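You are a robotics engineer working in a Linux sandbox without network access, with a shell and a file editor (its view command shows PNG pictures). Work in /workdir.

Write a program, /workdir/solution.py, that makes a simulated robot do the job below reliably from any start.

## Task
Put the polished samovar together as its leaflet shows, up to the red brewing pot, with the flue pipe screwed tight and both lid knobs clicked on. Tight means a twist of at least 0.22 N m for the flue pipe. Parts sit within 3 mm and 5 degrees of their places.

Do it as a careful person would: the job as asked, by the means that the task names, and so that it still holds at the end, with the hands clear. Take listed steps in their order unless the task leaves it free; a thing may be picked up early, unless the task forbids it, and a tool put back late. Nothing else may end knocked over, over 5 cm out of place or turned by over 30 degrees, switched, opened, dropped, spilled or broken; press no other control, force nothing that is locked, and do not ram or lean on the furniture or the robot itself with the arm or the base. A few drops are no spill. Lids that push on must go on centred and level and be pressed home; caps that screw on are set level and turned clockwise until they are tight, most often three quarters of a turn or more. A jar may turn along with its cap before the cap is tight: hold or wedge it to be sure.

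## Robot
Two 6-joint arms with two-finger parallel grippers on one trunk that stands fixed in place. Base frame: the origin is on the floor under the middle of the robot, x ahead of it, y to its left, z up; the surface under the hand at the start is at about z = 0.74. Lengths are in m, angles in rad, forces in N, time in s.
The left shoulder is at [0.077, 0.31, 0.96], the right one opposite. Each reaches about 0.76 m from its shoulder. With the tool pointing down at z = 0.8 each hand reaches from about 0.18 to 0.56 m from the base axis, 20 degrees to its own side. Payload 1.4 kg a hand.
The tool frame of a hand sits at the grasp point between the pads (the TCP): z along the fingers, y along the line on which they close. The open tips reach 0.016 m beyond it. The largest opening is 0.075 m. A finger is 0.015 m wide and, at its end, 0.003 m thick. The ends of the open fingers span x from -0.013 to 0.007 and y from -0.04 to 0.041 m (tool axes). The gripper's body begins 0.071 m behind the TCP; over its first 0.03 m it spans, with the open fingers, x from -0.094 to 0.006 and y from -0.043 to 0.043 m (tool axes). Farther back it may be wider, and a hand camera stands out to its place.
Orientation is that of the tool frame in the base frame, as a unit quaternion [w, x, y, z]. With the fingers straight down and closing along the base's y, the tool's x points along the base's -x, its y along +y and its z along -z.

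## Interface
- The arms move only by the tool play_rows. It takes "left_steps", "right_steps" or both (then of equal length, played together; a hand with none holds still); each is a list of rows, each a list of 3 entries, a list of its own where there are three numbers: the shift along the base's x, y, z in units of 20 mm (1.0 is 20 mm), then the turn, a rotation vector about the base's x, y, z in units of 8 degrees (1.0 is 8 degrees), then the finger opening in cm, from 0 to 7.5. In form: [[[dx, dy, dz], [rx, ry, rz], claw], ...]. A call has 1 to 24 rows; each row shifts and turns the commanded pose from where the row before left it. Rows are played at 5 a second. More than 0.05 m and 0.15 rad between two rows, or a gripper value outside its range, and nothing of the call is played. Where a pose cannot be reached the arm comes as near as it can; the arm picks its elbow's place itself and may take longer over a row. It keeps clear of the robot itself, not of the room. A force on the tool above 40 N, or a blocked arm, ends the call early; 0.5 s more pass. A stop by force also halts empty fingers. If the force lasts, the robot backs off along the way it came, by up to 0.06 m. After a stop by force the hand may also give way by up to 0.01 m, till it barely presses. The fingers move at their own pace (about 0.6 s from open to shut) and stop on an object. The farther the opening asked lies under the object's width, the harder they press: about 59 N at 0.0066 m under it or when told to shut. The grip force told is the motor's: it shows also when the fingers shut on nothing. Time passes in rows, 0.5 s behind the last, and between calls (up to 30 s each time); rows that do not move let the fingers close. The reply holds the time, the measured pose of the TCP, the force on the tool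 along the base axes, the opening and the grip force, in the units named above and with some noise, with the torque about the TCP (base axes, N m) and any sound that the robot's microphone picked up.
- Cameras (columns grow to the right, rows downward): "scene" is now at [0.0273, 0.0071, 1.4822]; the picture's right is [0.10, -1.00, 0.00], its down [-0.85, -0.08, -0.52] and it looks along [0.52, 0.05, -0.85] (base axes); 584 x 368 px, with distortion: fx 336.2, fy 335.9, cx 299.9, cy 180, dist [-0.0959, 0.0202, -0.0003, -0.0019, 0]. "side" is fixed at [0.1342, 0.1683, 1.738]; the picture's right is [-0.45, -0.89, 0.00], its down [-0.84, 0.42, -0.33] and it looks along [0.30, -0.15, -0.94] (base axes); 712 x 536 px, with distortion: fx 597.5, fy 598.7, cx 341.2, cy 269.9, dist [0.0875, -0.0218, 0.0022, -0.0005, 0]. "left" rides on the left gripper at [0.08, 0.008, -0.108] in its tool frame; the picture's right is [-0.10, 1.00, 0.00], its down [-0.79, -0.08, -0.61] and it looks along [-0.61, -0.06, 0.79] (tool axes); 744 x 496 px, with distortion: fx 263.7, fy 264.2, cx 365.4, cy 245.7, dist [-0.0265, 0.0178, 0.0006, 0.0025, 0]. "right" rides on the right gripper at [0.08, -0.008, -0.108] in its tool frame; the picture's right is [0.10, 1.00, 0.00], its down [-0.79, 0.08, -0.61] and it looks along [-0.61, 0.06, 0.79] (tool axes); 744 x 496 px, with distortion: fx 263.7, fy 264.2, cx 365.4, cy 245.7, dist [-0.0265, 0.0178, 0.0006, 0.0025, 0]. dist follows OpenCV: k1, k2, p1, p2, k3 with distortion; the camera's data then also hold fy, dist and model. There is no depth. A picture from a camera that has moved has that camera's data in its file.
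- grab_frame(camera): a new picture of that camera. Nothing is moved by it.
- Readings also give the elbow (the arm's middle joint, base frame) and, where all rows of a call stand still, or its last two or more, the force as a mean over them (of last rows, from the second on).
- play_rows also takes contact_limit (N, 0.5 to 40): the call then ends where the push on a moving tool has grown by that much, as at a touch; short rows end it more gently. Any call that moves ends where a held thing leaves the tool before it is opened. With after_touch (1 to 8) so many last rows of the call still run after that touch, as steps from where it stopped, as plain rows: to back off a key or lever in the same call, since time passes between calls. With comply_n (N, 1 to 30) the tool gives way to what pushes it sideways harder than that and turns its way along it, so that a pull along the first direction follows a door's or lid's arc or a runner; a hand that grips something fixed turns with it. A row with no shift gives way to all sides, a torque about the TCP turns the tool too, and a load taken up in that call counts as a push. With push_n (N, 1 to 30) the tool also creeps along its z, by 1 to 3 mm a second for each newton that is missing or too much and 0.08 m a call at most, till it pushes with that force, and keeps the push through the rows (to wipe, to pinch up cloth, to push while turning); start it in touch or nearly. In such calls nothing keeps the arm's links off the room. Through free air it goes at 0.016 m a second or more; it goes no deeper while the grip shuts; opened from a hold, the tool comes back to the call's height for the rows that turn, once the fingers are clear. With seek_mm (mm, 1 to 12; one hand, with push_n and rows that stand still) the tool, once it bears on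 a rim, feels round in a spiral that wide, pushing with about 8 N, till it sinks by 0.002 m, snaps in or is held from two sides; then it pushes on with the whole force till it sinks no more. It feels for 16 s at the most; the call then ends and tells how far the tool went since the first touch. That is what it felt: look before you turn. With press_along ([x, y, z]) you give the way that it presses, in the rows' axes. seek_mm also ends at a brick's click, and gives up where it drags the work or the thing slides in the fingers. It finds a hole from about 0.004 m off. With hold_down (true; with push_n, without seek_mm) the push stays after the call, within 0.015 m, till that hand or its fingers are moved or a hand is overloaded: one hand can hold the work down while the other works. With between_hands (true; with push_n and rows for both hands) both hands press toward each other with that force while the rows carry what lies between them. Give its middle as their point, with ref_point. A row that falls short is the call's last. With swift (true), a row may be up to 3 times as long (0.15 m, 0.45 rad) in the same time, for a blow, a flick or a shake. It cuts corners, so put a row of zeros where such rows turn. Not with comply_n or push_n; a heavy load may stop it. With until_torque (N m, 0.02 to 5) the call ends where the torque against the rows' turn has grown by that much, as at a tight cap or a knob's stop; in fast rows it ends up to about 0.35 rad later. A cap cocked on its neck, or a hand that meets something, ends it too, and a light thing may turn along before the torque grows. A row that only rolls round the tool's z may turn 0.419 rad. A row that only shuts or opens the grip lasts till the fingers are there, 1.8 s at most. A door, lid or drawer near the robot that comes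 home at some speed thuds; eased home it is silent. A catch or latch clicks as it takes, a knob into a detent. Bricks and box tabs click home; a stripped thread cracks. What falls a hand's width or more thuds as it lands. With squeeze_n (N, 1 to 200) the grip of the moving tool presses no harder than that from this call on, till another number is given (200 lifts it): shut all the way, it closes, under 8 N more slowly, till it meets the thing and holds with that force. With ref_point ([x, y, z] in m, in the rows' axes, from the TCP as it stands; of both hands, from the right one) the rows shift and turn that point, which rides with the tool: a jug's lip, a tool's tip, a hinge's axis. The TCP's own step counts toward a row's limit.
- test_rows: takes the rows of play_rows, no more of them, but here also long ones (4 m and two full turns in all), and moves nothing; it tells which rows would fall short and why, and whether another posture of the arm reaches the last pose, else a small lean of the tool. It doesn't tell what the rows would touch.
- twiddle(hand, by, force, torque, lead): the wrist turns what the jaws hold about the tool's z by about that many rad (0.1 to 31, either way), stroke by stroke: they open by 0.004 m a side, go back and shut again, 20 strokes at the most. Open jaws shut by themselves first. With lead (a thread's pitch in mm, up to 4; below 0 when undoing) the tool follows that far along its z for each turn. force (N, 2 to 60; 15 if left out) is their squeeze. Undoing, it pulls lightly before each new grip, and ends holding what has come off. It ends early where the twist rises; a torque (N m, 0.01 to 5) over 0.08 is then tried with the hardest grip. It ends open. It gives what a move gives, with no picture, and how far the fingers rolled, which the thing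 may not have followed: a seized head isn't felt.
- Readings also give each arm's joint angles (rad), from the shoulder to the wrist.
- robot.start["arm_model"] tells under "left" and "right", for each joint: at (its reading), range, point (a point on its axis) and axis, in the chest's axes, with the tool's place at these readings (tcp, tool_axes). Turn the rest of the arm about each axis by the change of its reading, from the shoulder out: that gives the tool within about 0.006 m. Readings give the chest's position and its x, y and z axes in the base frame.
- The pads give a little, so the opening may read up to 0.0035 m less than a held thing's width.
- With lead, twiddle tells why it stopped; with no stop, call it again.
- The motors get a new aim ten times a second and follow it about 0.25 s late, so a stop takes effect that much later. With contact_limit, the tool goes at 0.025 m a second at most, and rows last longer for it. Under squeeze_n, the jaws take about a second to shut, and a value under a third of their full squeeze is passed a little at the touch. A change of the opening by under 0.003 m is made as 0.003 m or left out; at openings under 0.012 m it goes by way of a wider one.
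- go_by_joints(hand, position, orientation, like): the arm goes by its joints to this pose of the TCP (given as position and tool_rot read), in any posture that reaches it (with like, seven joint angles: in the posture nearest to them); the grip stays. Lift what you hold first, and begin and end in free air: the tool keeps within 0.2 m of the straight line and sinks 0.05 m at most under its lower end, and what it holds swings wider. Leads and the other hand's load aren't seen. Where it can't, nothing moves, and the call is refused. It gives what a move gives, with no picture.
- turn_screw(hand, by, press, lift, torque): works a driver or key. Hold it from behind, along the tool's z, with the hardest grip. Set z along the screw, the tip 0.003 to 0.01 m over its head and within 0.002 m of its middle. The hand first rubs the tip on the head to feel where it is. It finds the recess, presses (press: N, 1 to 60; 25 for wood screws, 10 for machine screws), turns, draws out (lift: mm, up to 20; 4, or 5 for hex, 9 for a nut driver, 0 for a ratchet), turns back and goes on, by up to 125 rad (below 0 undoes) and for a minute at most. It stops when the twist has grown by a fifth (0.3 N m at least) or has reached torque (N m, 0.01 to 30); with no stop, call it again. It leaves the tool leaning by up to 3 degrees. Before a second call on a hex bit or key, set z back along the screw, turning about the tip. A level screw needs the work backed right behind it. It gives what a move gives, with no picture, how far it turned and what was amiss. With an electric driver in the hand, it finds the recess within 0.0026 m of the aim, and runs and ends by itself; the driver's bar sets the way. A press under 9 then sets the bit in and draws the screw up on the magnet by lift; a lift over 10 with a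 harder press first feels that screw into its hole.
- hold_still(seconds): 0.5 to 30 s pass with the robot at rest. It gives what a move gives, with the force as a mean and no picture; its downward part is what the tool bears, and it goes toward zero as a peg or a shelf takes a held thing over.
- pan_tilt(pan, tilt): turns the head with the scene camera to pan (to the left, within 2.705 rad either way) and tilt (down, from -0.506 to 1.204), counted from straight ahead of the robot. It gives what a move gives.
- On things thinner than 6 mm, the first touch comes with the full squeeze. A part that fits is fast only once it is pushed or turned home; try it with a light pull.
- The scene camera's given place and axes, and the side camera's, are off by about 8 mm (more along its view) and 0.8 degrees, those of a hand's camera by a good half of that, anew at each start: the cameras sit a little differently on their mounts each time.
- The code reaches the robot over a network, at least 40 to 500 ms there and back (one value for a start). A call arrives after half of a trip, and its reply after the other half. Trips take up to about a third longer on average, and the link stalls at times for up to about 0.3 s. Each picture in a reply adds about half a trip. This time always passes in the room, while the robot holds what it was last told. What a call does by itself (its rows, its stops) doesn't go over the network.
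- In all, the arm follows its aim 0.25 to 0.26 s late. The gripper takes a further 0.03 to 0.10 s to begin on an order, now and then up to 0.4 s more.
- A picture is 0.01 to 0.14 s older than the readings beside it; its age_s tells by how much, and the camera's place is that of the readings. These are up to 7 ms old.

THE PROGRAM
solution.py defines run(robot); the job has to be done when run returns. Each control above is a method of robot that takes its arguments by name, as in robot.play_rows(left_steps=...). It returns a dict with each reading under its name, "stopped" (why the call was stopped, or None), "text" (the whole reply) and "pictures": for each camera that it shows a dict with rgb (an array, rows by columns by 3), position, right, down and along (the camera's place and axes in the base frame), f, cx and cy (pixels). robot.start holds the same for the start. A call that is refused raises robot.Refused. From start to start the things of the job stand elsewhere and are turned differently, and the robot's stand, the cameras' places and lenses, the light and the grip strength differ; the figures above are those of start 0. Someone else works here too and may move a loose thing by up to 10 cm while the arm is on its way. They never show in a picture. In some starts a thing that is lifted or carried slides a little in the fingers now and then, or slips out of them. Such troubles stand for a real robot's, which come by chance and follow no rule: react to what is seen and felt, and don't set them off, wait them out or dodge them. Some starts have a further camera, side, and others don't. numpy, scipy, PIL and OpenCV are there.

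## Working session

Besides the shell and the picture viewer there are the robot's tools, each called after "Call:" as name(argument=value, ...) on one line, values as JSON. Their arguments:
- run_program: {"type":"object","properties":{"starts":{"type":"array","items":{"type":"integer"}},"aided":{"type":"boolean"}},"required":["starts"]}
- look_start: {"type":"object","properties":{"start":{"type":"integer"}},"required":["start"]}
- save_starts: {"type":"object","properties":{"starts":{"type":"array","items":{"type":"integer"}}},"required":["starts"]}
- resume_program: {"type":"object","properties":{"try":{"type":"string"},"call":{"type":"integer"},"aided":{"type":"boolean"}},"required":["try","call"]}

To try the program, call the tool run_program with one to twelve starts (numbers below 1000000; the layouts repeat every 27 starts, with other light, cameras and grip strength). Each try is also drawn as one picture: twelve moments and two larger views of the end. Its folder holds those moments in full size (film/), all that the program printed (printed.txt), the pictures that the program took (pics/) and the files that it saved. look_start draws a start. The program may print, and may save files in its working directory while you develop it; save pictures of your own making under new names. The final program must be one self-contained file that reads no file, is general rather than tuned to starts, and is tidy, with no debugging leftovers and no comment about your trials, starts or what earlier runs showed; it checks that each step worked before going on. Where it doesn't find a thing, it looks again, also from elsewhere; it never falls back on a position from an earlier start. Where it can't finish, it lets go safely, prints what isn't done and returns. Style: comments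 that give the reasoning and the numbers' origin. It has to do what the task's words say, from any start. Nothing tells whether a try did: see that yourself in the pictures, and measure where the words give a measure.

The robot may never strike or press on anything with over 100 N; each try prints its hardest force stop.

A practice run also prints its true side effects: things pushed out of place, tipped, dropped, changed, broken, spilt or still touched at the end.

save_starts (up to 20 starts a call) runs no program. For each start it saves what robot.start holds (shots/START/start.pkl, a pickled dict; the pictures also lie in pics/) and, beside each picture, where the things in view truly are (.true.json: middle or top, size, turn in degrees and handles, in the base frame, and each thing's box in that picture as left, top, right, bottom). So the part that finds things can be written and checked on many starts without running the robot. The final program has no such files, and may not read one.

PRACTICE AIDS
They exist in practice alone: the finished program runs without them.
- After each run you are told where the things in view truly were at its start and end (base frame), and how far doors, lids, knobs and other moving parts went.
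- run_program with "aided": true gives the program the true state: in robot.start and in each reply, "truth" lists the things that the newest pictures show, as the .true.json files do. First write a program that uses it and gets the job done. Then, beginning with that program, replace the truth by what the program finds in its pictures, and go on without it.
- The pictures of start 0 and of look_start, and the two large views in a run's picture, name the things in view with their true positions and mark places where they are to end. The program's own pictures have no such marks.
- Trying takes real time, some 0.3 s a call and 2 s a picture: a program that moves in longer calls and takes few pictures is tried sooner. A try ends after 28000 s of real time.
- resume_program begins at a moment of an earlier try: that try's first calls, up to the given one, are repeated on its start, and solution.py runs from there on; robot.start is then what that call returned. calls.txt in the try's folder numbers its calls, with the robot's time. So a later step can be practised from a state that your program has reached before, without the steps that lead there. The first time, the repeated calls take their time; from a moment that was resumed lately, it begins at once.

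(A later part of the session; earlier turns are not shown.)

```bash
cd /workdir; cat src/a_math.py src/b_solid.py src/c_arm.py
```

```text
import functools
import itertools

import cv2
import numpy as np
from scipy.spatial import ConvexHull
from scipy.spatial.transform import Rotation

MM = 1e-3
DEG = np.pi / 180
TABLE_Z = 0.74
EX, EY, EZ = np.eye(3)


# ----------------------------------------------------------------------------
# Poses (4 x 4 matrices) and small changes of them ([shift, rotation vector])
# ----------------------------------------------------------------------------

def rot_x(a):
    c, s = np.cos(a), np.sin(a)
    return np.array([[1, 0, 0], [0, c, -s], [0, s, c]])


def rot_y(a):
    c, s = np.cos(a), np.sin(a)
    return np.array([[c, 0, s], [0, 1, 0], [-s, 0, c]])


def rot_z(a):
    c, s = np.cos(a), np.sin(a)
    return np.array([[c, -s, 0], [s, c, 0], [0, 0, 1]])


def rot_of(vector):
    return cv2.Rodrigues(np.array(vector, float))[0]


def vector_of(rot):
    return Rotation.from_matrix(rot).as_rotvec()


def pose(rot=np.eye(3), at=(0, 0, 0)):
    out = np.eye(4)
    out[:3, :3], out[:3, 3] = rot, at
    return out


def inverse(T):
    return pose(T[:3, :3].T, -T[:3, :3].T @ T[:3, 3])


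def apply(T, points):
    return np.asarray(points) @ T[:3, :3].T + T[:3, 3]


def shifted(T, by):
    return pose(T[:3, :3], T[:3, 3] + by)


def nudged(T, change):
    """T after a small change given in T's own axes."""
    return T @ pose(rot_of(change[3:]), change[:3])


def change_between(A, B):
    """The change that `nudged` needs to get from A to B."""
    D = inverse(A) @ B
    return np.concatenate([D[:3, 3], vector_of(D[:3, :3])])


def skew(v):
    return np.array([[0, -v[2], v[1]], [v[2], 0, -v[0]], [-v[1], v[0], 0]])


def adjoint(T):
    """Expresses a small change of the frame T as a change of the frame it is given in."""
    out = np.zeros((6, 6))
    out[:3, :3] = out[3:, 3:] = T[:3, :3]
    out[:3, 3:] = skew(T[:3, 3]) @ T[:3, :3]
    return out


def length(v):
    return np.sqrt(np.square(v).sum(-1))


def unit(v):
    v = np.asarray(v, float)
    return v / (length(v)[..., None] + 1e-12)


def angle_between(a, b):
    return np.arccos(np.clip(unit(a) @ unit(b), -1, 1))


def wrap(angle, period=2 * np.pi):
    return (angle + period / 2) % period - period / 2


def bearing(v):
    return np.arctan2(v[1], v[0])


def swing(a, b):
    """The shortest rotation that takes direction a to direction b."""
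    return rot_of(unit(np.cross(a, b)) * angle_between(a, b))


def ramp(x, zero, one):
    return np.clip((x - zero) / (one - zero), 0, 1)


# ----------------------------------------------------------------------------
# Solids. One description serves for seeing (edges, rays) and for clearance.
# ----------------------------------------------------------------------------

ROOM, TABLE, BRASS, STEEL, TIN, BLACK, RED, WOOD, HAND = range(9)
FAR = 9.0
CREASE = np.cos(38 * DEG)  # faces that meet more sharply than this show a line


class Lathe:
    """A turned solid. `profile` is its closed (r, z) outline in mm, anticlockwise.
    A third entry in a corner names another finish for the face that begins there."""

    def __init__(self, finish, profile, at=(0, 0, 0), axis=EZ):
        self.frame = pose(swing(EZ, np.add(axis, 1e-9 * EX)), np.array(at) * MM)
        self.back = inverse(self.frame)
        self.corner = np.array([p[:2] for p in profile], float) * MM
        self.finish = np.array([p[2] if len(p) > 2 else finish for p in profile])
        self.side = np.roll(self.corner, -1, 0) - self.corner
        self.normal = unit(self.side[:, ::-1] * [1, -1])
        self.real = self.corner[:, 0] * 2 + self.side[:, 0] > 1e-6  # not the axis itself
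        mid = (self.corner[:, 1].min() + self.corner[:, 1].max()) / 2
        self.centre = apply(self.frame, mid * EZ)
        self.radius = length(self.corner - [0, mid]).max()

    def _spun(self, rz, turn):
        r, z = np.broadcast_to(rz, (len(turn), 2)).T
        return np.column_stack([r * np.cos(turn), r * np.sin(turn), z])

    def hit(self, eye, rays):
        """Distance along each ray to the solid, and the finish there."""
        o, d = apply(self.back, eye), rays @ self.frame[:3, :3]
        (r0, z0), (dr, dz) = self.corner[self.real].T, self.side[self.real].T
        flat = np.abs(dz) < 1e-6
        dd, od = np.square(d[:, :2]).sum(1)[:, None], (d[:, :2] @ o[:2])[:, None]
        oo, up = o[:2] @ o[:2], d[:, 2:] + 1e-12
        # A face is the cone r = k0 + k1 * t along the ray, or a flat ring.
        slope = dr / np.where(flat, 1, dz)
        k0, k1 = r0 + slope * (o[2] - z0), slope * up
        a, b, c = dd - k1 * k1 + 1e-14, od - k0 * k1, oo - k0 * k0
        root = b * b - a * c
        t = (-b - np.sign(dz) * np.sqrt(np.abs(root))) / a  # the root at which the ray enters
        along = np.where(root > 0, (o[2] + t * up - z0) / np.where(flat, 1, dz), -1)
        t[:, flat] = level = (z0[flat] - o[2]) / up
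        along[:, flat] = (np.sqrt(np.abs(oo + level * (2 * od + level * dd))) - r0[flat]) / dr[flat]
        t[(along < 0) | (along > 1) | (t < 0)] = FAR
        return t.min(1), self.finish[self.real][t.argmin(1)]

    def distance(self, points):
        """Signed distance, negative inside."""
        p = apply(self.back, points)
        (r0, z0), (dr, dz) = self.corner[self.real].T, self.side[self.real].T
        r, z = np.hypot(p[:, 0], p[:, 1])[:, None] - r0, p[:, 2:] - z0
        s = np.clip((r * dr + z * dz) / (dr * dr + dz * dz), 0, 1)
        crossed = ((z >= 0) != (z >= dz)) & (r < dr * z / (dz + 1e-12))
        return np.hypot(r - s * dr, z - s * dz).min(1) * (1 - 2 * (crossed.sum(1) % 2))

    def edges(self, eye, spacing):
        """Points and directions of the outlines and creases that face the eye."""
        o = apply(self.back, eye)
        reach, toward = np.hypot(o[0], o[1]) + 1e-9, bearing(o)
        # A face is turned to the eye where nr * reach * cos(turn - toward) > bound.
        nr = self.normal[:, 0]
        bound = ((self.corner - [0, o[2]]) * self.normal).sum(1)
        points, ways = [np.zeros((0, 3))], [np.zeros((0, 3))]
        for i, corner in enumerate(self.corner):
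            if corner[0] > 0:
                turn = np.linspace(0, 2 * np.pi, int(2 * np.pi * corner[0] / spacing) + 3, False)
                ahead = reach * np.cos(turn - toward)
                this, last = nr[i] * ahead > bound[i], nr[i - 1] * ahead > bound[i - 1]
                shows = (self.normal[i] @ self.normal[i - 1] < CREASE
                         or self.finish[i] != self.finish[i - 1])
                convex = self.normal[i - 1] @ self.side[i] < 0
                turn = turn[(this != last) & convex | this & last & shows]
                points.append(self._spun(corner, turn))
                ways.append(self._spun((1, 0), turn + np.pi / 2))
            if self.real[i] and abs(bound[i]) < abs(nr[i]) * reach:
                count = int(length(self.side[i]) / spacing + 0.5)
                steps = (np.arange(count)[:, None] + 0.5) / max(count, 1)
                for sign in (-1, 1):
                    turn = np.full(count, toward + sign * np.arccos(bound[i] / (nr[i] * reach)))
                    points.append(self._spun(corner + steps * self.side[i], turn))
                    ways.append(self._spun(unit(self.side[i]), turn))
        return apply(self.frame, np.vstack(points)), np.vstack(ways) @ self.frame[:3, :3].T

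    def surface(self, spacing):
        rings = [corner + s * side
                 for corner, side in zip(self.corner[self.real], self.side[self.real])
                 for s in np.linspace(0, 1, int(length(side) / spacing) + 1, False)]
        return apply(self.frame, np.vstack([
            self._spun(ring, np.linspace(0, 2 * np.pi, int(2 * np.pi * ring[0] / spacing) + 4, False))
            for ring in rings]))


class Hull:
    """The convex solid round some corners, given in mm."""

    def __init__(self, finish, corners):
        self.finish = finish
        corners = np.array(corners, float) * MM
        hull = ConvexHull(corners)
        planes = hull.equations
        self.planes = planes[np.unique(planes.round(6), axis=0, return_index=True)[1]]
        self.triangles = corners[hull.simplices]
        seams = [(i, j, *np.delete(hull.simplices[i], k))
                 for i, row in enumerate(hull.neighbors) for k, j in enumerate(row)
                 if i < j and planes[i, :3] @ planes[j, :3] < 0.99999]
        one, other, start, end = np.array(seams).T
        self.one, self.other = planes[one], planes[other]
        self.start, self.side = corners[start], corners[end] - corners[start]
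        self.centre = (corners.min(0) + corners.max(0)) / 2
        self.radius = length(corners - self.centre).max()

    def hit(self, eye, rays):
        rate = rays @ self.planes[:, :3].T + 1e-12
        t = -(self.planes @ np.append(eye, 1)) / rate
        enter, leave = np.where(rate < 0, t, -FAR).max(1), np.where(rate > 0, t, FAR).min(1)
        return np.where((enter < leave) & (enter > 0), enter, FAR), np.full(len(rays), self.finish)

    def distance(self, points):
        return np.maximum((points @ self.planes[:, :3].T + self.planes[:, 3]).max(1),
                          length(points - self.centre) - self.radius)

    def edges(self, eye, spacing):
        one, other = self.one @ np.append(eye, 1) > 0, self.other @ np.append(eye, 1) > 0
        sharp = (self.one * self.other)[:, :3].sum(1) < CREASE
        counts = (length(self.side) / spacing + 0.5).astype(int) * ((one != other) | one & sharp)
        seam = np.repeat(np.arange(len(counts)), counts)
        steps = (np.arange(len(seam)) - (counts.cumsum() - counts)[seam] + 0.5) / counts[seam]
        return self.start[seam] + steps[:, None] * self.side[seam], unit(self.side[seam])

    def surface(self, spacing):
        points = []
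        for corners in self.triangles:
            n = int(length(corners - np.roll(corners, 1, 0)).max() / spacing) + 1
            shares = [(i, j, n - i - j) for i in range(n + 1) for j in range(n + 1 - i)]
            points.append(np.array(shares) / n @ corners)
        return np.vstack(points)


def box(finish, xs, ys, zs):
    return Hull(finish, list(itertools.product(xs, ys, zs)))


def rod(finish, start, end, radius, end_radius=None):
    way = np.subtract(end, start)
    return Lathe(finish, [(0, 0), (radius, 0), (end_radius or radius, length(way)), (0, length(way))],
                 start, unit(way))


class Shape:
    """A rigid body made of solids. The `rough` ones only hide and obstruct: their edges are not used."""

    def __init__(self, *exact, rough=()):
        self.exact = exact
        self.solids = solids = (*exact, *rough)
        self.centre = max(solids, key=lambda s: s.radius).centre
        self.radius = max(length(s.centre - self.centre) + s.radius for s in solids)

    def skin(self):
        return thinned(np.vstack([s.surface(min(5 * MM, s.radius / 2) + s.radius / 50)
                                  for s in self.solids]), 3 * MM)

    def hit(self, eye, rays):
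        t, finish = np.full(len(rays), FAR), np.full(len(rays), ROOM)
        for solid in self.solids:
            near = passing(eye, rays, solid.centre, solid.radius)
            if len(near):
                here, what = solid.hit(eye, rays[near])
                first = here < t[near]
                t[near[first]], finish[near[first]] = here[first], what[first]
        return t, finish

    def distance(self, points, within):
        """Signed distance of each point, exact only where it is under `within`."""
        out = np.full(len(points), FAR)
        for solid in self.solids:
            near = np.flatnonzero(length(points - solid.centre) < solid.radius + within)
            if len(near):
                out[near] = np.minimum(out[near], solid.distance(points[near]))
        return out

    def edges(self, eye, spacing):
        points, ways = zip(*(s.edges(eye, spacing) for s in self.exact))
        return np.vstack(points), np.vstack(ways)


def thinned(points, cell):
    return points[np.unique(np.floor(points / cell + 0.25).astype(int), axis=0, return_index=True)[1]]


def passing(eye, rays, centre, radius):
    """Indices of the (unit) rays that meet a sphere."""
    gap = np.square(centre - eye).sum() - radius ** 2
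    return np.flatnonzero(rays @ (centre - eye) > (np.sqrt(gap) if gap > 0 else -FAR))


def cast(eye, rays, placed):
    """First hit of each ray among (shape, pose) pairs: distance, finish, index of the pair."""
    t = np.clip((TABLE_Z - 2 * MM - eye[2]) / np.minimum(rays[:, 2], -1e-6), 0, FAR)
    finish, owner = np.where(t < 1.2, TABLE, ROOM), np.full(len(rays), -1)
    t[:] = FAR
    for k, (shape, T) in enumerate(placed):
        near = passing(eye, rays, apply(T, shape.centre), shape.radius)
        if len(near):
            here, what = shape.hit(apply(inverse(T), eye), rays[near] @ T[:3, :3])
            first = here < t[near]
            t[near[first]], finish[near[first]], owner[near[first]] = here[first], what[first], k
    return t, finish, owner


# ----------------------------------------------------------------------------
# The arms' geometry (from robot.start["arm_model"], with all joints at zero)
# ----------------------------------------------------------------------------

SIDES = {"left": 1, "right": -1}
UPPER_ARM, FOREARM, WRIST = 0.264, np.array([-0.06, 0, 0.245]), 0.074
TOOL = np.array([0.044, 0, 0.1663])  # from where the last two axes cross to the TCP
LINKS = [0.02 * EX, UPPER_ARM * EZ, FOREARM, WRIST * EZ, 0 * EZ, TOOL]
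JOINTS = [(rot_z, 2), (rot_y, 1), (rot_y, 1), (rot_y, 1), (rot_x, 0), (rot_z, 2)]
# The first joint is kept to the front, and the elbow short of straight (0.24), where it would flip.
JOINT_LOW = np.array([-1.75, -1.536, 0.50, -1.536, -1.536, -2.059])
JOINT_HIGH = np.array([1.75, 2.059, 2.75, 1.536, 1.536, 2.059])
DOWN = np.diag([-1.0, 1.0, -1.0])


def shoulder(side):
    return np.array([0.06, 0.3 * SIDES[side], 0.96])


def joints_read(side, reply):
    """The six moving joints, with the same signs for both arms."""
    j, s = reply[side + "_joint angles"], -SIDES[side]
    return np.array([s * j[0], j[1], j[3], j[4], s * (j[5] - np.pi / 2), s * j[6]])


def chain(side, q):
    """The frames behind the six joints, then the tool's."""
    rot, at, frames = np.eye(3), shoulder(side), []
    for (turn, _), angle, link in zip(JOINTS, q, LINKS):
        rot = rot @ turn(angle)
        frames.append(pose(rot, at))
        at = at + rot @ link
    return frames + [pose(rot, at)]


def forward(side, q):
    return chain(side, q)[-1]


def jacobian(frames):
    """Change of the tool, in its own axes, for each rad of each joint."""
    axes = np.array([T[:3, k] for T, (_, k) in zip(frames, JOINTS)])
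    levers = frames[-1][:3, 3] - np.array(frames)[:-1, :3, 3]
    rot = frames[-1][:3, :3]
    return np.hstack([np.cross(axes, levers) @ rot, axes @ rot]).T


def joints_for(side, T):
    """The elbow-up posture that puts the tool at T; out of range where there is none."""
    x, y, z = T[:3, 3] - T[:3, :3] @ TOOL - shoulder(side)
    heading = np.arctan2(y, x)
    rot = rot_z(-heading) @ T[:3, :3]
    pitch = (np.arctan2(rot[0, 2], rot[2, 2]) + 1) % (2 * np.pi) - 1
    out, up = np.hypot(x, y) - 0.02 - WRIST * np.sin(pitch), z - WRIST * np.cos(pitch)
    fore = np.hypot(FOREARM[0], FOREARM[2])
    cos = (out * out + up * up - UPPER_ARM ** 2 - fore ** 2) / (2 * UPPER_ARM * fore)
    bend = np.arccos(max(cos, -1)) if cos < 1 else 1 - cos
    lift = np.arctan2(out, up) - np.arctan2(fore * np.sin(bend), UPPER_ARM + fore * np.cos(bend))
    elbow = bend - np.arctan2(FOREARM[0], FOREARM[2])
    return np.array([heading, lift, elbow, pitch - lift - elbow,
                     np.arctan2(-rot[1, 2], np.hypot(rot[1, 0], rot[1, 1])),
                     np.arctan2(rot[1, 0], rot[1, 1])])


def slack(q):
    """How far the nearest joint is from the end of its range."""
    return min((q - JOINT_LOW).min(), (JOINT_HIGH - q).min())


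def gravity_torques(frames, load):
    """N m on each joint from rough link masses, and from `load` kg at the TCP."""
    at = np.array(frames)[:, :3, 3]
    weights = [(1, 1.2, (at[1] + at[2]) / 2), (2, 1.0, (at[2] + at[3]) / 2), (3, 0.8, at[4]),
               (5, 0.9, apply(frames[6], [-0.044, 0, -0.11])), (5, load, at[6])]
    torques = np.zeros(6)
    for link, kg, centre in weights:
        for j in range(1, link + 1):
            axis, lever = frames[j][:3, JOINTS[j][1]], centre - at[j]
            torques[j] += 9.81 * kg * (lever[0] * axis[1] - lever[1] * axis[0])
    return torques


def _finger(sign):
    """A finger in the tool's frame (mm), with its pad at y = 0; measured in the hand cameras."""
    def level(z, front, back, inner, outer):
        return [(x, sign * y, z) for x in (front, back) for y in (inner, outer)]
    tip, bend, root = (level(15.4, 6.4, -5, 0, 3), level(-6.2, 6.4, -23.4, 0.2, 6.3),
                       level(-40, 7.2, -55.3, 2.8, 17.7))
    base = [Hull(HAND, level(-39, 8, -56, 2, 19) + level(-52, 9, -94, 2, 24) + level(-62, 9, -94, 2, 24))]
    slide = box(HAND, (-14, 9), (-48, 24), (-71, -55)) if sign > 0 else box(HAND, (-94, -74), (-24, 48), (-71, -55))
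    return Shape(Hull(HAND, tip + bend), Hull(HAND, bend + root), rough=base + [slide])


FINGERS = {sign: _finger(sign) for sign in (-1, 1)}
PALM = Shape(rough=[box(HAND, (-95, 7), (-50, 50), (-87, -64)), rod(HAND, (-44, 0, -87), (-44, 0, -186), 30),
                    box(HAND, (-92, -72), (-22, 22), (-105, -87))])
CAMERA_STALK = Shape(rough=[rod(HAND, (-16, 0, -116), (72, 0, -116), 12), box(HAND, (70, 104), (-22, 22), (-134, -99))])
# The links in their joints' frames, as (joint, from, to, radius) in mm.
LIMBS = [(0, (0, 0, -60), (20, 0, 0), 55), (1, (0, 0, 0), (0, 0, 264), 50), (2, (0, 0, 0), (-60, 0, 60), 50),
         (2, (-60, 0, 60), (-60, 0, 245), 40), (3, (0, 0, -10), (0, 0, 45), 48), (3, (-80, 0, 74), (-35, 0, 74), 38)]
LIMB_SHAPES = [(j, Shape(rough=[rod(HAND, a - 0.6 * r * unit(np.subtract(b, a)),
                                    b + 0.6 * r * unit(np.subtract(b, a)), r)])) for j, a, b, r in LIMBS]
TRUNK = Shape(rough=[box(HAND, (-80, 166), (-415, 415), (862, 895)), rod(HAND, (-40, 0, 895), (-40, 0, 1400), 45)])
```

```bash
cd /workdir; cat src/e_picture.py src/f_world.py src/g_motion.py
```

```text
# ----------------------------------------------------------------------------
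# Pictures, and fitting a shape's edges to them
# ----------------------------------------------------------------------------

# Mean and spread of each finish in (log brightness, yellowness, redness), with the table top as white.
LOOKS = np.array([(-0.2, 0.03, 0.03), (-0.25, 0, 0), (-0.3, 0.48, 0.25), (-0.35, -0.05, -0.03),
                  (-0.9, 0, 0), (-1.1, 0, 0.02), (-0.9, 0.03, 1.1), (-0.35, 0.22, 0.26),
                  (-1.0, 0, 0)])
LOOKS_SPREAD = np.array([(0.4, 0.08, 0.08), (0.25, 0.05, 0.05), (0.6, 0.13, 0.2), (0.4, 0.05, 0.05),
                         (0.6, 0.07, 0.07), (0.3, 0.08, 0.08), (0.6, 0.1, 0.35), (0.3, 0.05, 0.1),
                         (0.3, 0.08, 0.08)])


class Picture:
    def __init__(self, data):
        self.rgb = rgb = data["rgb"].astype(np.float32)
        self.size = np.array(rgb.shape[1::-1])
        self.focal = np.array([data["f"], data.get("fy", data["f"])])
        self.middle = np.array([data["cx"], data["cy"]])
        self.dist = np.array(data.get("dist", np.zeros(5)), float)
        axes = np.column_stack([data["right"], data["down"], data["along"]])
        self.told = pose(Rotation.from_matrix(axes).as_matrix(), data["position"])
        r, g, b = np.moveaxis(cv2.GaussianBlur(rgb, (0, 0), 0.55) / self._white(), -1, 0)
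        grey = 0.3 * r + 0.59 * g + 0.11 * b
        self.plain = np.dstack([grey, g - b, r - g])
        self.looks = np.dstack([np.log(grey + 0.03), (g - b) / (grey + 0.1), (r - g) / (grey + 0.1)])

    def _white(self):
        """The commonest pale colour where the table should be."""
        pixels = self.grid(8)
        rays = self.rays(pixels) @ self.told[:3, :3].T
        spots = on_level(self.told[:3, 3], rays, TABLE_Z)
        colours = self.rgb[pixels[:, 1], pixels[:, 0]]
        pale = (colours.min(1) > np.maximum(0.65 * colours.max(1), 70)) & (colours.max(1) < 250)
        table = pale & (np.abs(spots[:, :2] - [0.48, 0.2]) < [0.25, 0.55]).all(1)
        colours = colours[table if table.sum() > 150 else pale if pale.any() else slice(None)]
        level = colours.sum(1)
        return np.median(colours[level >= np.median(level)], 0) + 1

    def grid(self, step):
        return np.mgrid[0:self.size[1]:step, 0:self.size[0]:step].reshape(2, -1).T[:, ::-1]

    def project(self, points):
        """Pixels of points given in the camera's frame."""
        xy = np.clip(points[..., :2] / np.maximum(points[..., 2:], 1e-3), -2, 2)
        x, y, r2 = xy[..., 0], xy[..., 1], np.square(xy).sum(-1)
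        k1, k2, p1, p2, k3 = self.dist
        bent = np.stack([2 * p1 * x * y + p2 * (r2 + 2 * x * x),
                         p1 * (r2 + 2 * y * y) + 2 * p2 * x * y], -1)
        return (xy * (1 + r2 * (k1 + r2 * (k2 + r2 * k3)))[..., None] + bent) * self.focal + self.middle

    def rays(self, pixels):
        ideal = (np.asarray(pixels, float).reshape(-1, 1, 2) - self.middle) / self.focal
        xy = cv2.undistortPoints(ideal, np.eye(3), self.dist)[:, 0]
        return unit(np.column_stack([xy, np.ones(len(xy))]))

    def holds(self, pixels, border=0):
        return ((pixels >= border) & (pixels <= self.size - 1 - border)).all(-1)


def on_level(eye, rays, z):
    return eye + rays * ((z - eye[2]) / np.minimum(rays[:, 2:], -1e-6))


def sampled(image, pixels):
    """Interpolated values of an image at an (n, m, 2) array of pixels."""
    return cv2.remap(image, pixels.astype(np.float32), None, cv2.INTER_LINEAR,
                     borderMode=cv2.BORDER_REPLICATE)


class Outline:
    """The edge points that one of the `placed` shapes should show in a picture."""

    def __init__(self, picture, camera, placed, which):
        shape, T = placed[which]
        seen_as = inverse(camera) @ T
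        pixel = length(apply(seen_as, shape.centre)) / picture.focal[0]
        self.spacing = np.clip(shape.radius / pixel / 20, 1.5, 3.5)
        local, ways = shape.edges(inverse(seen_as)[:3, 3], self.spacing * pixel)
        points = apply(seen_as, local)
        keep = picture.holds(picture.project(points), 4) & (points[:, 2] > 0.02)
        local, points, ways = local[keep], points[keep], ways[keep] @ seen_as[:3, :3].T
        pixels, depth = picture.project(points), length(points)
        slope = np.stack([picture.project(points + 1e-5 * e) - pixels for e in np.eye(3)], -1) / 1e-5
        normals = unit(np.einsum("nij,nj->ni", slope, ways)[:, ::-1] * [1, -1])
        rate = np.einsum("ni,nij->nj", normals, slope)  # px along the normal for each m of shift

        # Rays through the point and to either side tell whether it shows, and between what.
        aside = 1.3 * rate / (np.square(rate).sum(1, keepdims=True) + 1)
        rays = unit(np.vstack([points, points - aside, points + aside])) @ camera[:3, :3].T
        t, finish, owner = (a.reshape(3, -1) for a in cast(camera[:3, 3], rays, placed))
        own = owner[1:] == which
        covered = (t[0] < depth - 1.2 * MM) | (~own & (t[1:] < depth - 2 * MM)).any(0)
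        keep = ~covered & own.any(0)

        self.local, self.pixels, self.normals = local[keep], pixels[keep], normals[keep]
        self.finish = finish[1:, keep]
        self.outward = np.sign(t[2] - t[1])[keep] * (np.abs(t[2] - t[1]) > 3 * MM)[keep]
        rate = rate[keep] @ seen_as[:3, :3]
        self.jacobian = np.hstack([rate, np.cross(self.local, rate)])
        # The mix of the three looks that tells the two sides apart best, scaled to give 1.
        step = LOOKS[self.finish[1]] - LOOKS[self.finish[0]]
        mix = step / np.square(LOOKS_SPREAD[self.finish]).sum(0)
        power = (mix * step).sum(1)
        self.signed = power > 2.5
        self.mix = np.where(self.signed[:, None], mix / (power[:, None] + 1e-9), [2.5, 0, 0])

    def evidence(self, before, after, pick=slice(None)):
        """0 to 1: how much the looks on the two sides are those of the expected edge."""
        step = np.einsum("nmi,ni->nm", after - before, self.mix[pick])
        return np.where(self.signed[pick, None], ramp(step, 0.1, 0.55), ramp(np.abs(step), 0.08, 0.4))

    def best_shift(self, picture, spread):
        """The shift in pixels that lays the outline best on the picture; `spread` is its covariance."""
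        reach = np.clip(3.5 * np.sqrt(np.diag(spread)), 3, 60)
        stride = np.clip(reach.max() / 20, 1, 2)
        shifts = np.mgrid[-reach[0]:reach[0]:stride, -reach[1]:reach[1]:stride].reshape(2, -1).T
        pick = slice(None, None, len(self.pixels) // 150 + 1)
        pixels, aside = self.pixels[pick, None] + shifts, 2 * self.normals[pick, None]
        found = self.evidence(sampled(picture.looks, pixels - aside),
                              sampled(picture.looks, pixels + aside), pick)
        score = np.average(found, 0, np.where(self.signed[pick], 1, 0.3))
        odd = np.einsum("ni,ij,nj->n", shifts, np.linalg.inv(spread + np.eye(2)), shifts)
        return shifts[np.argmax(score - 0.01 * odd)]

    def candidates(self, picture, reach):
        """Offsets along each normal at which the picture has a fitting edge, and their weights."""
        offsets = np.arange(-int(2 * reach) - 4, int(2 * reach) + 5) / 2
        line = self.pixels[:, None] + offsets[:, None] * self.normals[:, None]
        across = self.normals[:, None, ::-1] * [1, -1]
        plain, looks = (sum(sampled(image, line + k * across) for k in (-1, 0, 1)) / 3
                        for image in (picture.plain, picture.looks))
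        # Colour is blurred over some pixels and brightness is not: the one picks, the other places.
        steep = length((plain[:, 2:] - plain[:, :-2]) * [1, 0.8, 0.6])
        left, mid, right = steep[:, 2:-4], steep[:, 3:-3], steep[:, 4:-2]
        wide = self.evidence(looks[:, :-8], looks[:, 8:])
        narrow = self.evidence(looks[:, 2:-6], looks[:, 6:-2])
        weight = np.where(self.signed[:, None], wide, narrow) * mid / (mid + 0.04)
        weight *= (mid > left) & (mid >= right)
        exact = offsets[4:-4] + np.clip(0.25 * (right - left) / (2 * mid - left - right + 1e-9), -1, 1)
        best = np.argsort(-weight / (1 + (exact / reach) ** 2), 1)[:, :4]
        return np.take_along_axis(exact, best, 1), np.take_along_axis(weight, best, 1)


def matched(offsets, weights, expected, blur):
    """Each point's likely edge offset, and how sure the match is, at a tolerance of `blur` px."""
    near = weights * np.exp(-0.5 * np.square((offsets - expected[:, None]) / blur))
    total = near.sum(1)
    return (near * offsets).sum(1) / (total + 1e-12), total / (total + 0.15)


# ----------------------------------------------------------------------------
# What is known of the scene. One Kalman filter holds the arms' and cameras'
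# calibration together with the parts' poses, so that a hand's place relative to
# a part is known to a fraction of a millimetre though neither is in the room.
# ----------------------------------------------------------------------------

def spread(shift_mm, turn_deg):
    """Six standard deviations, from one or three of each kind."""
    return np.concatenate([np.broadcast_to(shift_mm, 3) * MM, np.broadcast_to(turn_deg, 3) * DEG])


class Body:
    """Something whose pose relative to a parent is estimated. Without a parent it is in the room."""

    def __init__(self, world, parent, local, doubt=None, shape=None):
        self.world, self.parent, self.local, self.shape = world, parent, local, shape
        self.slot = None if doubt is None else world.enrol(self, doubt)

    def pose(self):
        return self.parent.pose() @ self.local if self.parent else self.local

    def sensitivity(self):
        """How the pose changes with each number that the filter estimates."""
        out = (adjoint(inverse(self.local)) @ self.parent.sensitivity() if self.parent
               else np.zeros((6, len(self.world.cov))))
        if self.slot:
            out[:, self.slot] += np.eye(6)
        return out

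    def correct(self, step):
        self.local = nudged(self.local, step)

    def rides_on(self, other):
        return self is other or bool(self.parent and self.parent.rides_on(other))


class Linkage(Body):
    """An arm. Its true tool pose follows from the motors' readings and from `local`: the error of
    its base (6), the joints' offsets (6), their sag under gravity (3) and their present play (6)."""

    PLAY = np.array([0.1, 0.1, 0.1, 0.15, 0.15, 0.2]) * DEG

    def __init__(self, world, side, start):
        doubt = np.concatenate([spread(12, 0.8), np.array([1, 1, 1, 3.5, 3, 3]) * DEG,
                                np.array([0.05, 0.12, 0.3]) * DEG, self.PLAY])
        super().__init__(world, None, np.zeros(21), doubt)
        self.side, self.load = side, 0.0
        self.fingers = {sign: Body(world, self, pose(), shape=FINGERS[sign]) for sign in FINGERS}
        self.read(start)
        self.mount = inverse(forward(side, self.q)) @ Picture(start["pictures"][side]).told
        self.camera = Body(world, self, self.mount, spread((3, 3, 6), 0.45))
        self.q_seen = self.q

    def read(self, reply):
        w, x, y, z = reply[self.side + "_tool_rot"]
        self.read_pose(pose(Rotation.from_quat([x, y, z, w]).as_matrix(), reply[self.side + "_position"]))
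        self.width = reply[self.side + "_grip_width"]
        for sign, finger in self.fingers.items():
            finger.local = pose(at=sign * self.width / 2 * EY)

    def read_pose(self, T):
        self.q = joints_for(self.side, T)
        self.torques = gravity_torques(chain(self.side, self.q), self.load)
        self.correct(0)

    def correct(self, step):
        self.local = self.local + step
        root = pose(at=shoulder(self.side))
        self.base = nudged(root, self.local[:6]) @ inverse(root)
        self.frames = self.frames_at(self.q, self.torques)

    def offsets(self, torques):
        return self.local[6:12] + self.local[15:] + np.r_[0, self.local[12:15], 0, 0] * torques

    def frames_at(self, q, torques=None):
        offsets = self.offsets(self.torques if torques is None else torques)
        return [self.base @ T for T in chain(self.side, q + offsets)]

    def posture(self, T):
        """The readings at which the tool truly is at T."""
        return joints_for(self.side, inverse(self.base) @ T) - self.offsets(self.torques)

    def pose(self):
        return self.frames[-1]

    def sensitivity(self):
        out, joints = np.zeros((6, len(self.world.cov))), jacobian(self.frames)
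        out[:, self.slot] = np.hstack([adjoint(inverse(self.pose()) @ self.base @ pose(at=shoulder(self.side))),
                                       joints, joints[:, 1:4] * self.torques[1:4], joints])
        return out

    def renew_play(self):
        """A joint that has moved since the last picture sits elsewhere in its play."""
        moved = np.abs(self.q - self.q_seen)
        kept = np.exp(-moved / 0.03 - moved.max() / 0.3)
        index = np.arange(self.slot.stop - 6, self.slot.stop)
        cov = self.world.cov
        cov[index] *= kept[:, None]
        cov[:, index] *= kept
        cov[index, index] += (1 - kept ** 2) * self.PLAY ** 2
        self.correct(np.r_[np.zeros(15), (kept - 1) * self.local[15:]])
        self.q_seen = self.q

    def shapes(self, stalk=True):
        tool = self.pose()
        return ([(PALM, tool)] + [(CAMERA_STALK, tool)] * stalk
                + [(shape, self.frames[j]) for j, shape in LIMB_SHAPES])


class World:
    def __init__(self):
        self.cov = np.zeros((0, 0))
        self.bodies, self.arms, self.things = [], [], []

    def enrol(self, body, doubt):
        known = len(self.cov)
        self.cov = np.pad(self.cov, (0, len(doubt)))
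        self.cov[known:, known:] = np.diag(np.square(doubt))
        self.bodies.append(body)
        return slice(known, len(self.cov))

    def correct(self, step):
        for body in self.bodies:
            body.correct(step[body.slot])

    def relation(self, base, body):
        """The pose of `body` in the frame of `base` (None: the room), and its sensitivity."""
        if base is None:
            return body.pose(), body.sensitivity()
        T = inverse(base.pose()) @ body.pose()
        return T, body.sensitivity() - adjoint(inverse(T)) @ base.sensitivity()

    def doubt(self, base, body):
        H = self.relation(base, body)[1]
        return np.sqrt(np.diag(H @ self.cov @ H.T))

    def attach(self, body, parent):
        """From now on `body` moves with `parent`; what is known of it is kept."""
        local, H = self.relation(parent, body)
        F = np.eye(len(self.cov))
        F[body.slot] = H
        self.cov = F @ self.cov @ F.T
        body.parent, body.local = parent, local

    def loosen(self, body, doubt, about=None):
        """Allows for `body` having moved by `doubt`, in the axes of the pose `about`."""
        A = np.eye(6) if about is None else adjoint(inverse(body.pose()) @ about)
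        self.cov[body.slot, body.slot] += A * np.square(doubt) @ A.T

    def reset(self, body, parent, local, doubt, about=None):
        """Forgets what was known of `body`."""
        body.parent, body.local = parent, local
        self.cov[body.slot], self.cov[:, body.slot] = 0, 0
        self.loosen(body, doubt, about)

    def insist(self, base, body, T, doubt, about):
        """Takes it as measured that `body` is at T, relative to `base`, within `doubt` in the axes of `about`."""
        A = adjoint(inverse(about) @ body.pose())
        H = A @ self.relation(base, body)[1]
        gain = np.linalg.solve(H @ self.cov @ H.T + np.diag(np.square(doubt)), H @ self.cov).T
        self.correct(gain @ A @ change_between(body.pose(), T))
        self.shrink(gain @ H @ self.cov)

    def shrink(self, by):
        self.cov = self.cov - (by + by.T) / 2

    def visible(self):
        return [thing for thing in self.things if thing.found] + [
            finger for arm in self.arms for finger in arm.fingers.values()]

    def placed(self, camera):
        """Every shape with its pose, those of `visible` first."""
        return ([(body.shape, body.pose()) for body in self.visible()] + [(TRUNK, pose())]
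                + [item for arm in self.arms for item in arm.shapes(stalk=camera is not arm.camera)])

    def outline(self, picture, camera, body):
        return Outline(picture, camera.pose(), self.placed(camera), self.visible().index(body))

    def sight(self, picture, camera, body, adopt=True):
        """Fits `body` to a picture and, if it fits, corrects the estimate. Returns the share of
        its edges that were found, or None if too little of it is in view to tell."""
        before = [each.local for each in self.bodies]
        quality, gained = self._fit(picture, camera, body)
        if adopt and quality is not None and quality > FITS:
            self.shrink(gained)
        else:
            for each, local in zip(self.bodies, before):
                each.local = local
            self.correct(np.zeros(len(self.cov)))
        return quality

    def _fit(self, picture, camera, body):
        outline = self.outline(picture, camera, body)
        if len(outline.pixels) < 12:
            return None, None
        seen_as, H = self.relation(camera, body)
        prior, total = H @ self.cov @ H.T + 1e-12 * np.eye(6), np.zeros(len(self.cov))

        # Far from its expected place, a body is first looked for as a whole.
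        middle = outline.local.mean(0)
        moves = [picture.project(apply(nudged(seen_as, 1e-5 * e), middle)) for e in np.eye(7, 6)]
        A = (np.array(moves[:6]) - moves[6]).T / 1e-5
        left = prior
        if np.trace(A @ prior @ A.T) > 2 ** 2:
            weight = np.linalg.inv(A @ prior @ A.T + 0.3 * np.eye(2))
            total = self.cov @ H.T @ A.T @ weight @ outline.best_shift(picture, A @ prior @ A.T)
            left = prior - prior @ A.T @ weight @ A @ prior
            self.correct(total)
            outline = None
        J = (outline or self.outline(picture, camera, body)).jacobian
        blur = np.clip(1.5 * np.sqrt(np.sum(J @ left * J) / max(len(J), 1)), 1.4, 5)

        while blur > 0.5:
            outline = outline or self.outline(picture, camera, body)
            if len(outline.pixels) < 12:
                return None, None
            # Three more unknowns take up what all edges share: a shift and a swelling, in pixels.
            J = np.column_stack([outline.jacobian, outline.normals, outline.outward])
            H = self.relation(camera, body)[1]
            stiff = np.diag(np.r_[np.zeros(6), 1 / 0.15 ** 2, 1 / 0.15 ** 2, 1 / 0.2 ** 2])
            stiff[:6, :6] = np.linalg.inv(H @ self.cov @ H.T + 1e-12 * np.eye(6))
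            offsets, weights = outline.candidates(picture, 2.5 * blur + 1.5)
            now = fit = np.r_[H @ total, 0, 0, 0]
            # Edges are good to about 0.45 px, the shapes to 0.2 mm, and errors are alike over some 12 px.
            variance = (0.45 ** 2 + np.square(0.2 * MM * length(J[:, :3]))) * 12 / outline.spacing
            for tolerance in np.repeat([blur, max(0.7 * blur, 0.6)], 4):
                found, sure = matched(offsets, weights, J @ (fit - now), tolerance)
                w = sure * np.where(outline.signed, 1, 0.4) / variance
                information = stiff + J.T * w @ J
                fit = np.linalg.solve(information, J.T @ (w * (found + J @ now)))
            gain = self.cov @ H.T @ stiff[:6, :6]
            self.correct(gain @ fit[:6] - total)
            total = gain @ fit[:6]
            quality = np.average(sure, weights=np.where(outline.signed, 1, 0.25))
            blur, outline = blur / 2, None
        odd = fit[:6] @ stiff[:6, :6] @ fit[:6]
        learnt = np.linalg.inv(stiff[:6, :6]) - np.linalg.inv(information)[:6, :6]
        return quality * ramp(odd, 90, 40), gain @ learnt @ gain.T


FITS = 0.42  # a part that is where it is thought to be shows about 0.7 of its edges


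# ----------------------------------------------------------------------------
# Moving an arm
# ----------------------------------------------------------------------------

class Setback(Exception):
    """A step has not worked; it may be tried again."""


class Stopped(Setback):
    """The robot ended a move early."""


REACH_SLACK = 0.04  # rad kept from the joints' ends, for the corrections made on the way
WAY_CLEARANCE = 14 * MM


class Arm(Linkage):
    # By about this much (rad) friction holds each joint behind its command.
    FRICTION = np.array([0.005, 0.012, 0.010, 0.009, 0.007, 0.007])

    def __init__(self, robot, world, side):
        super().__init__(world, side, robot.start)
        world.arms.append(self)
        self.robot = robot
        self.command = self.q
        self.opening = 75 * MM
        self.bias = np.zeros(6)  # the part of the lag that is not friction: the load's weight
        self.held = None

    def send(self, postures, **options):
        """Commands these postures, one a row."""
        for first in range(0, len(postures), 24):
            rows, last = [], forward(self.side, self.command)
            for q in postures[first:first + 24]:
                T = forward(self.side, q)
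                rows.append([((T - last)[:3, 3] / 0.02).tolist(),
                             (vector_of(T[:3, :3] @ last[:3, :3].T) / (8 * DEG)).tolist(),
                             float(np.clip(100 * self.opening, 0, 7.5))])
                last = T
            reply = self.robot.play_rows(**{self.side + "_steps": rows}, **options)
            self.command, self.reply = q, reply
            for arm in self.world.arms:
                arm.read(reply)
            if reply["stopped"]:
                self.read(self.robot.hold_still(seconds=0.5))
                self.command = self.q + self.bias
                raise Stopped(reply["stopped"])

    def follow(self, postures, pace=0.03):
        """Commands straight lines in joint space through the postures, at `pace` m a row."""
        way = np.clip(np.vstack([self.command, np.array(postures) + self.bias]), JOINT_LOW - [0, 0, 0.1, 0, 0, 0], JOINT_HIGH)
        fine = np.vstack([way[:1]] + [np.linspace(a, b, int(np.abs(b - a).max() / 0.03) + 2)[1:]
                                      for a, b in zip(way, way[1:])])
        tools = [forward(self.side, q) for q in fine]
        steps = np.array([change_between(A, B) for A, B in zip(tools, tools[1:])])
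        rows = np.r_[0, np.maximum(length(steps[:, :3]) / pace, length(steps[:, 3:]) / 0.11).cumsum()]
        # Start and stop gently; the fastest row is then 1.3 times the mean.
        share = np.linspace(0, 1, int(rows[-1]) + 2)[1:]
        marks = rows[-1] * (share - 0.3 * np.sin(2 * np.pi * share) / (2 * np.pi))
        self.send(np.column_stack([np.interp(marks, rows, joint) for joint in fine.T]))

    def line(self, A, B):
        """Postures along the straight way of the tool from A to B."""
        shift, turn = (B - A)[:3, 3], vector_of(B[:3, :3] @ A[:3, :3].T)
        shares = np.linspace(0, 1, int(max(length(shift) / 0.012, length(turn) / 0.08)) + 2)[1:]
        return [self.posture(pose(rot_of(s * turn) @ A[:3, :3], A[:3, 3] + s * shift)) for s in shares]
```

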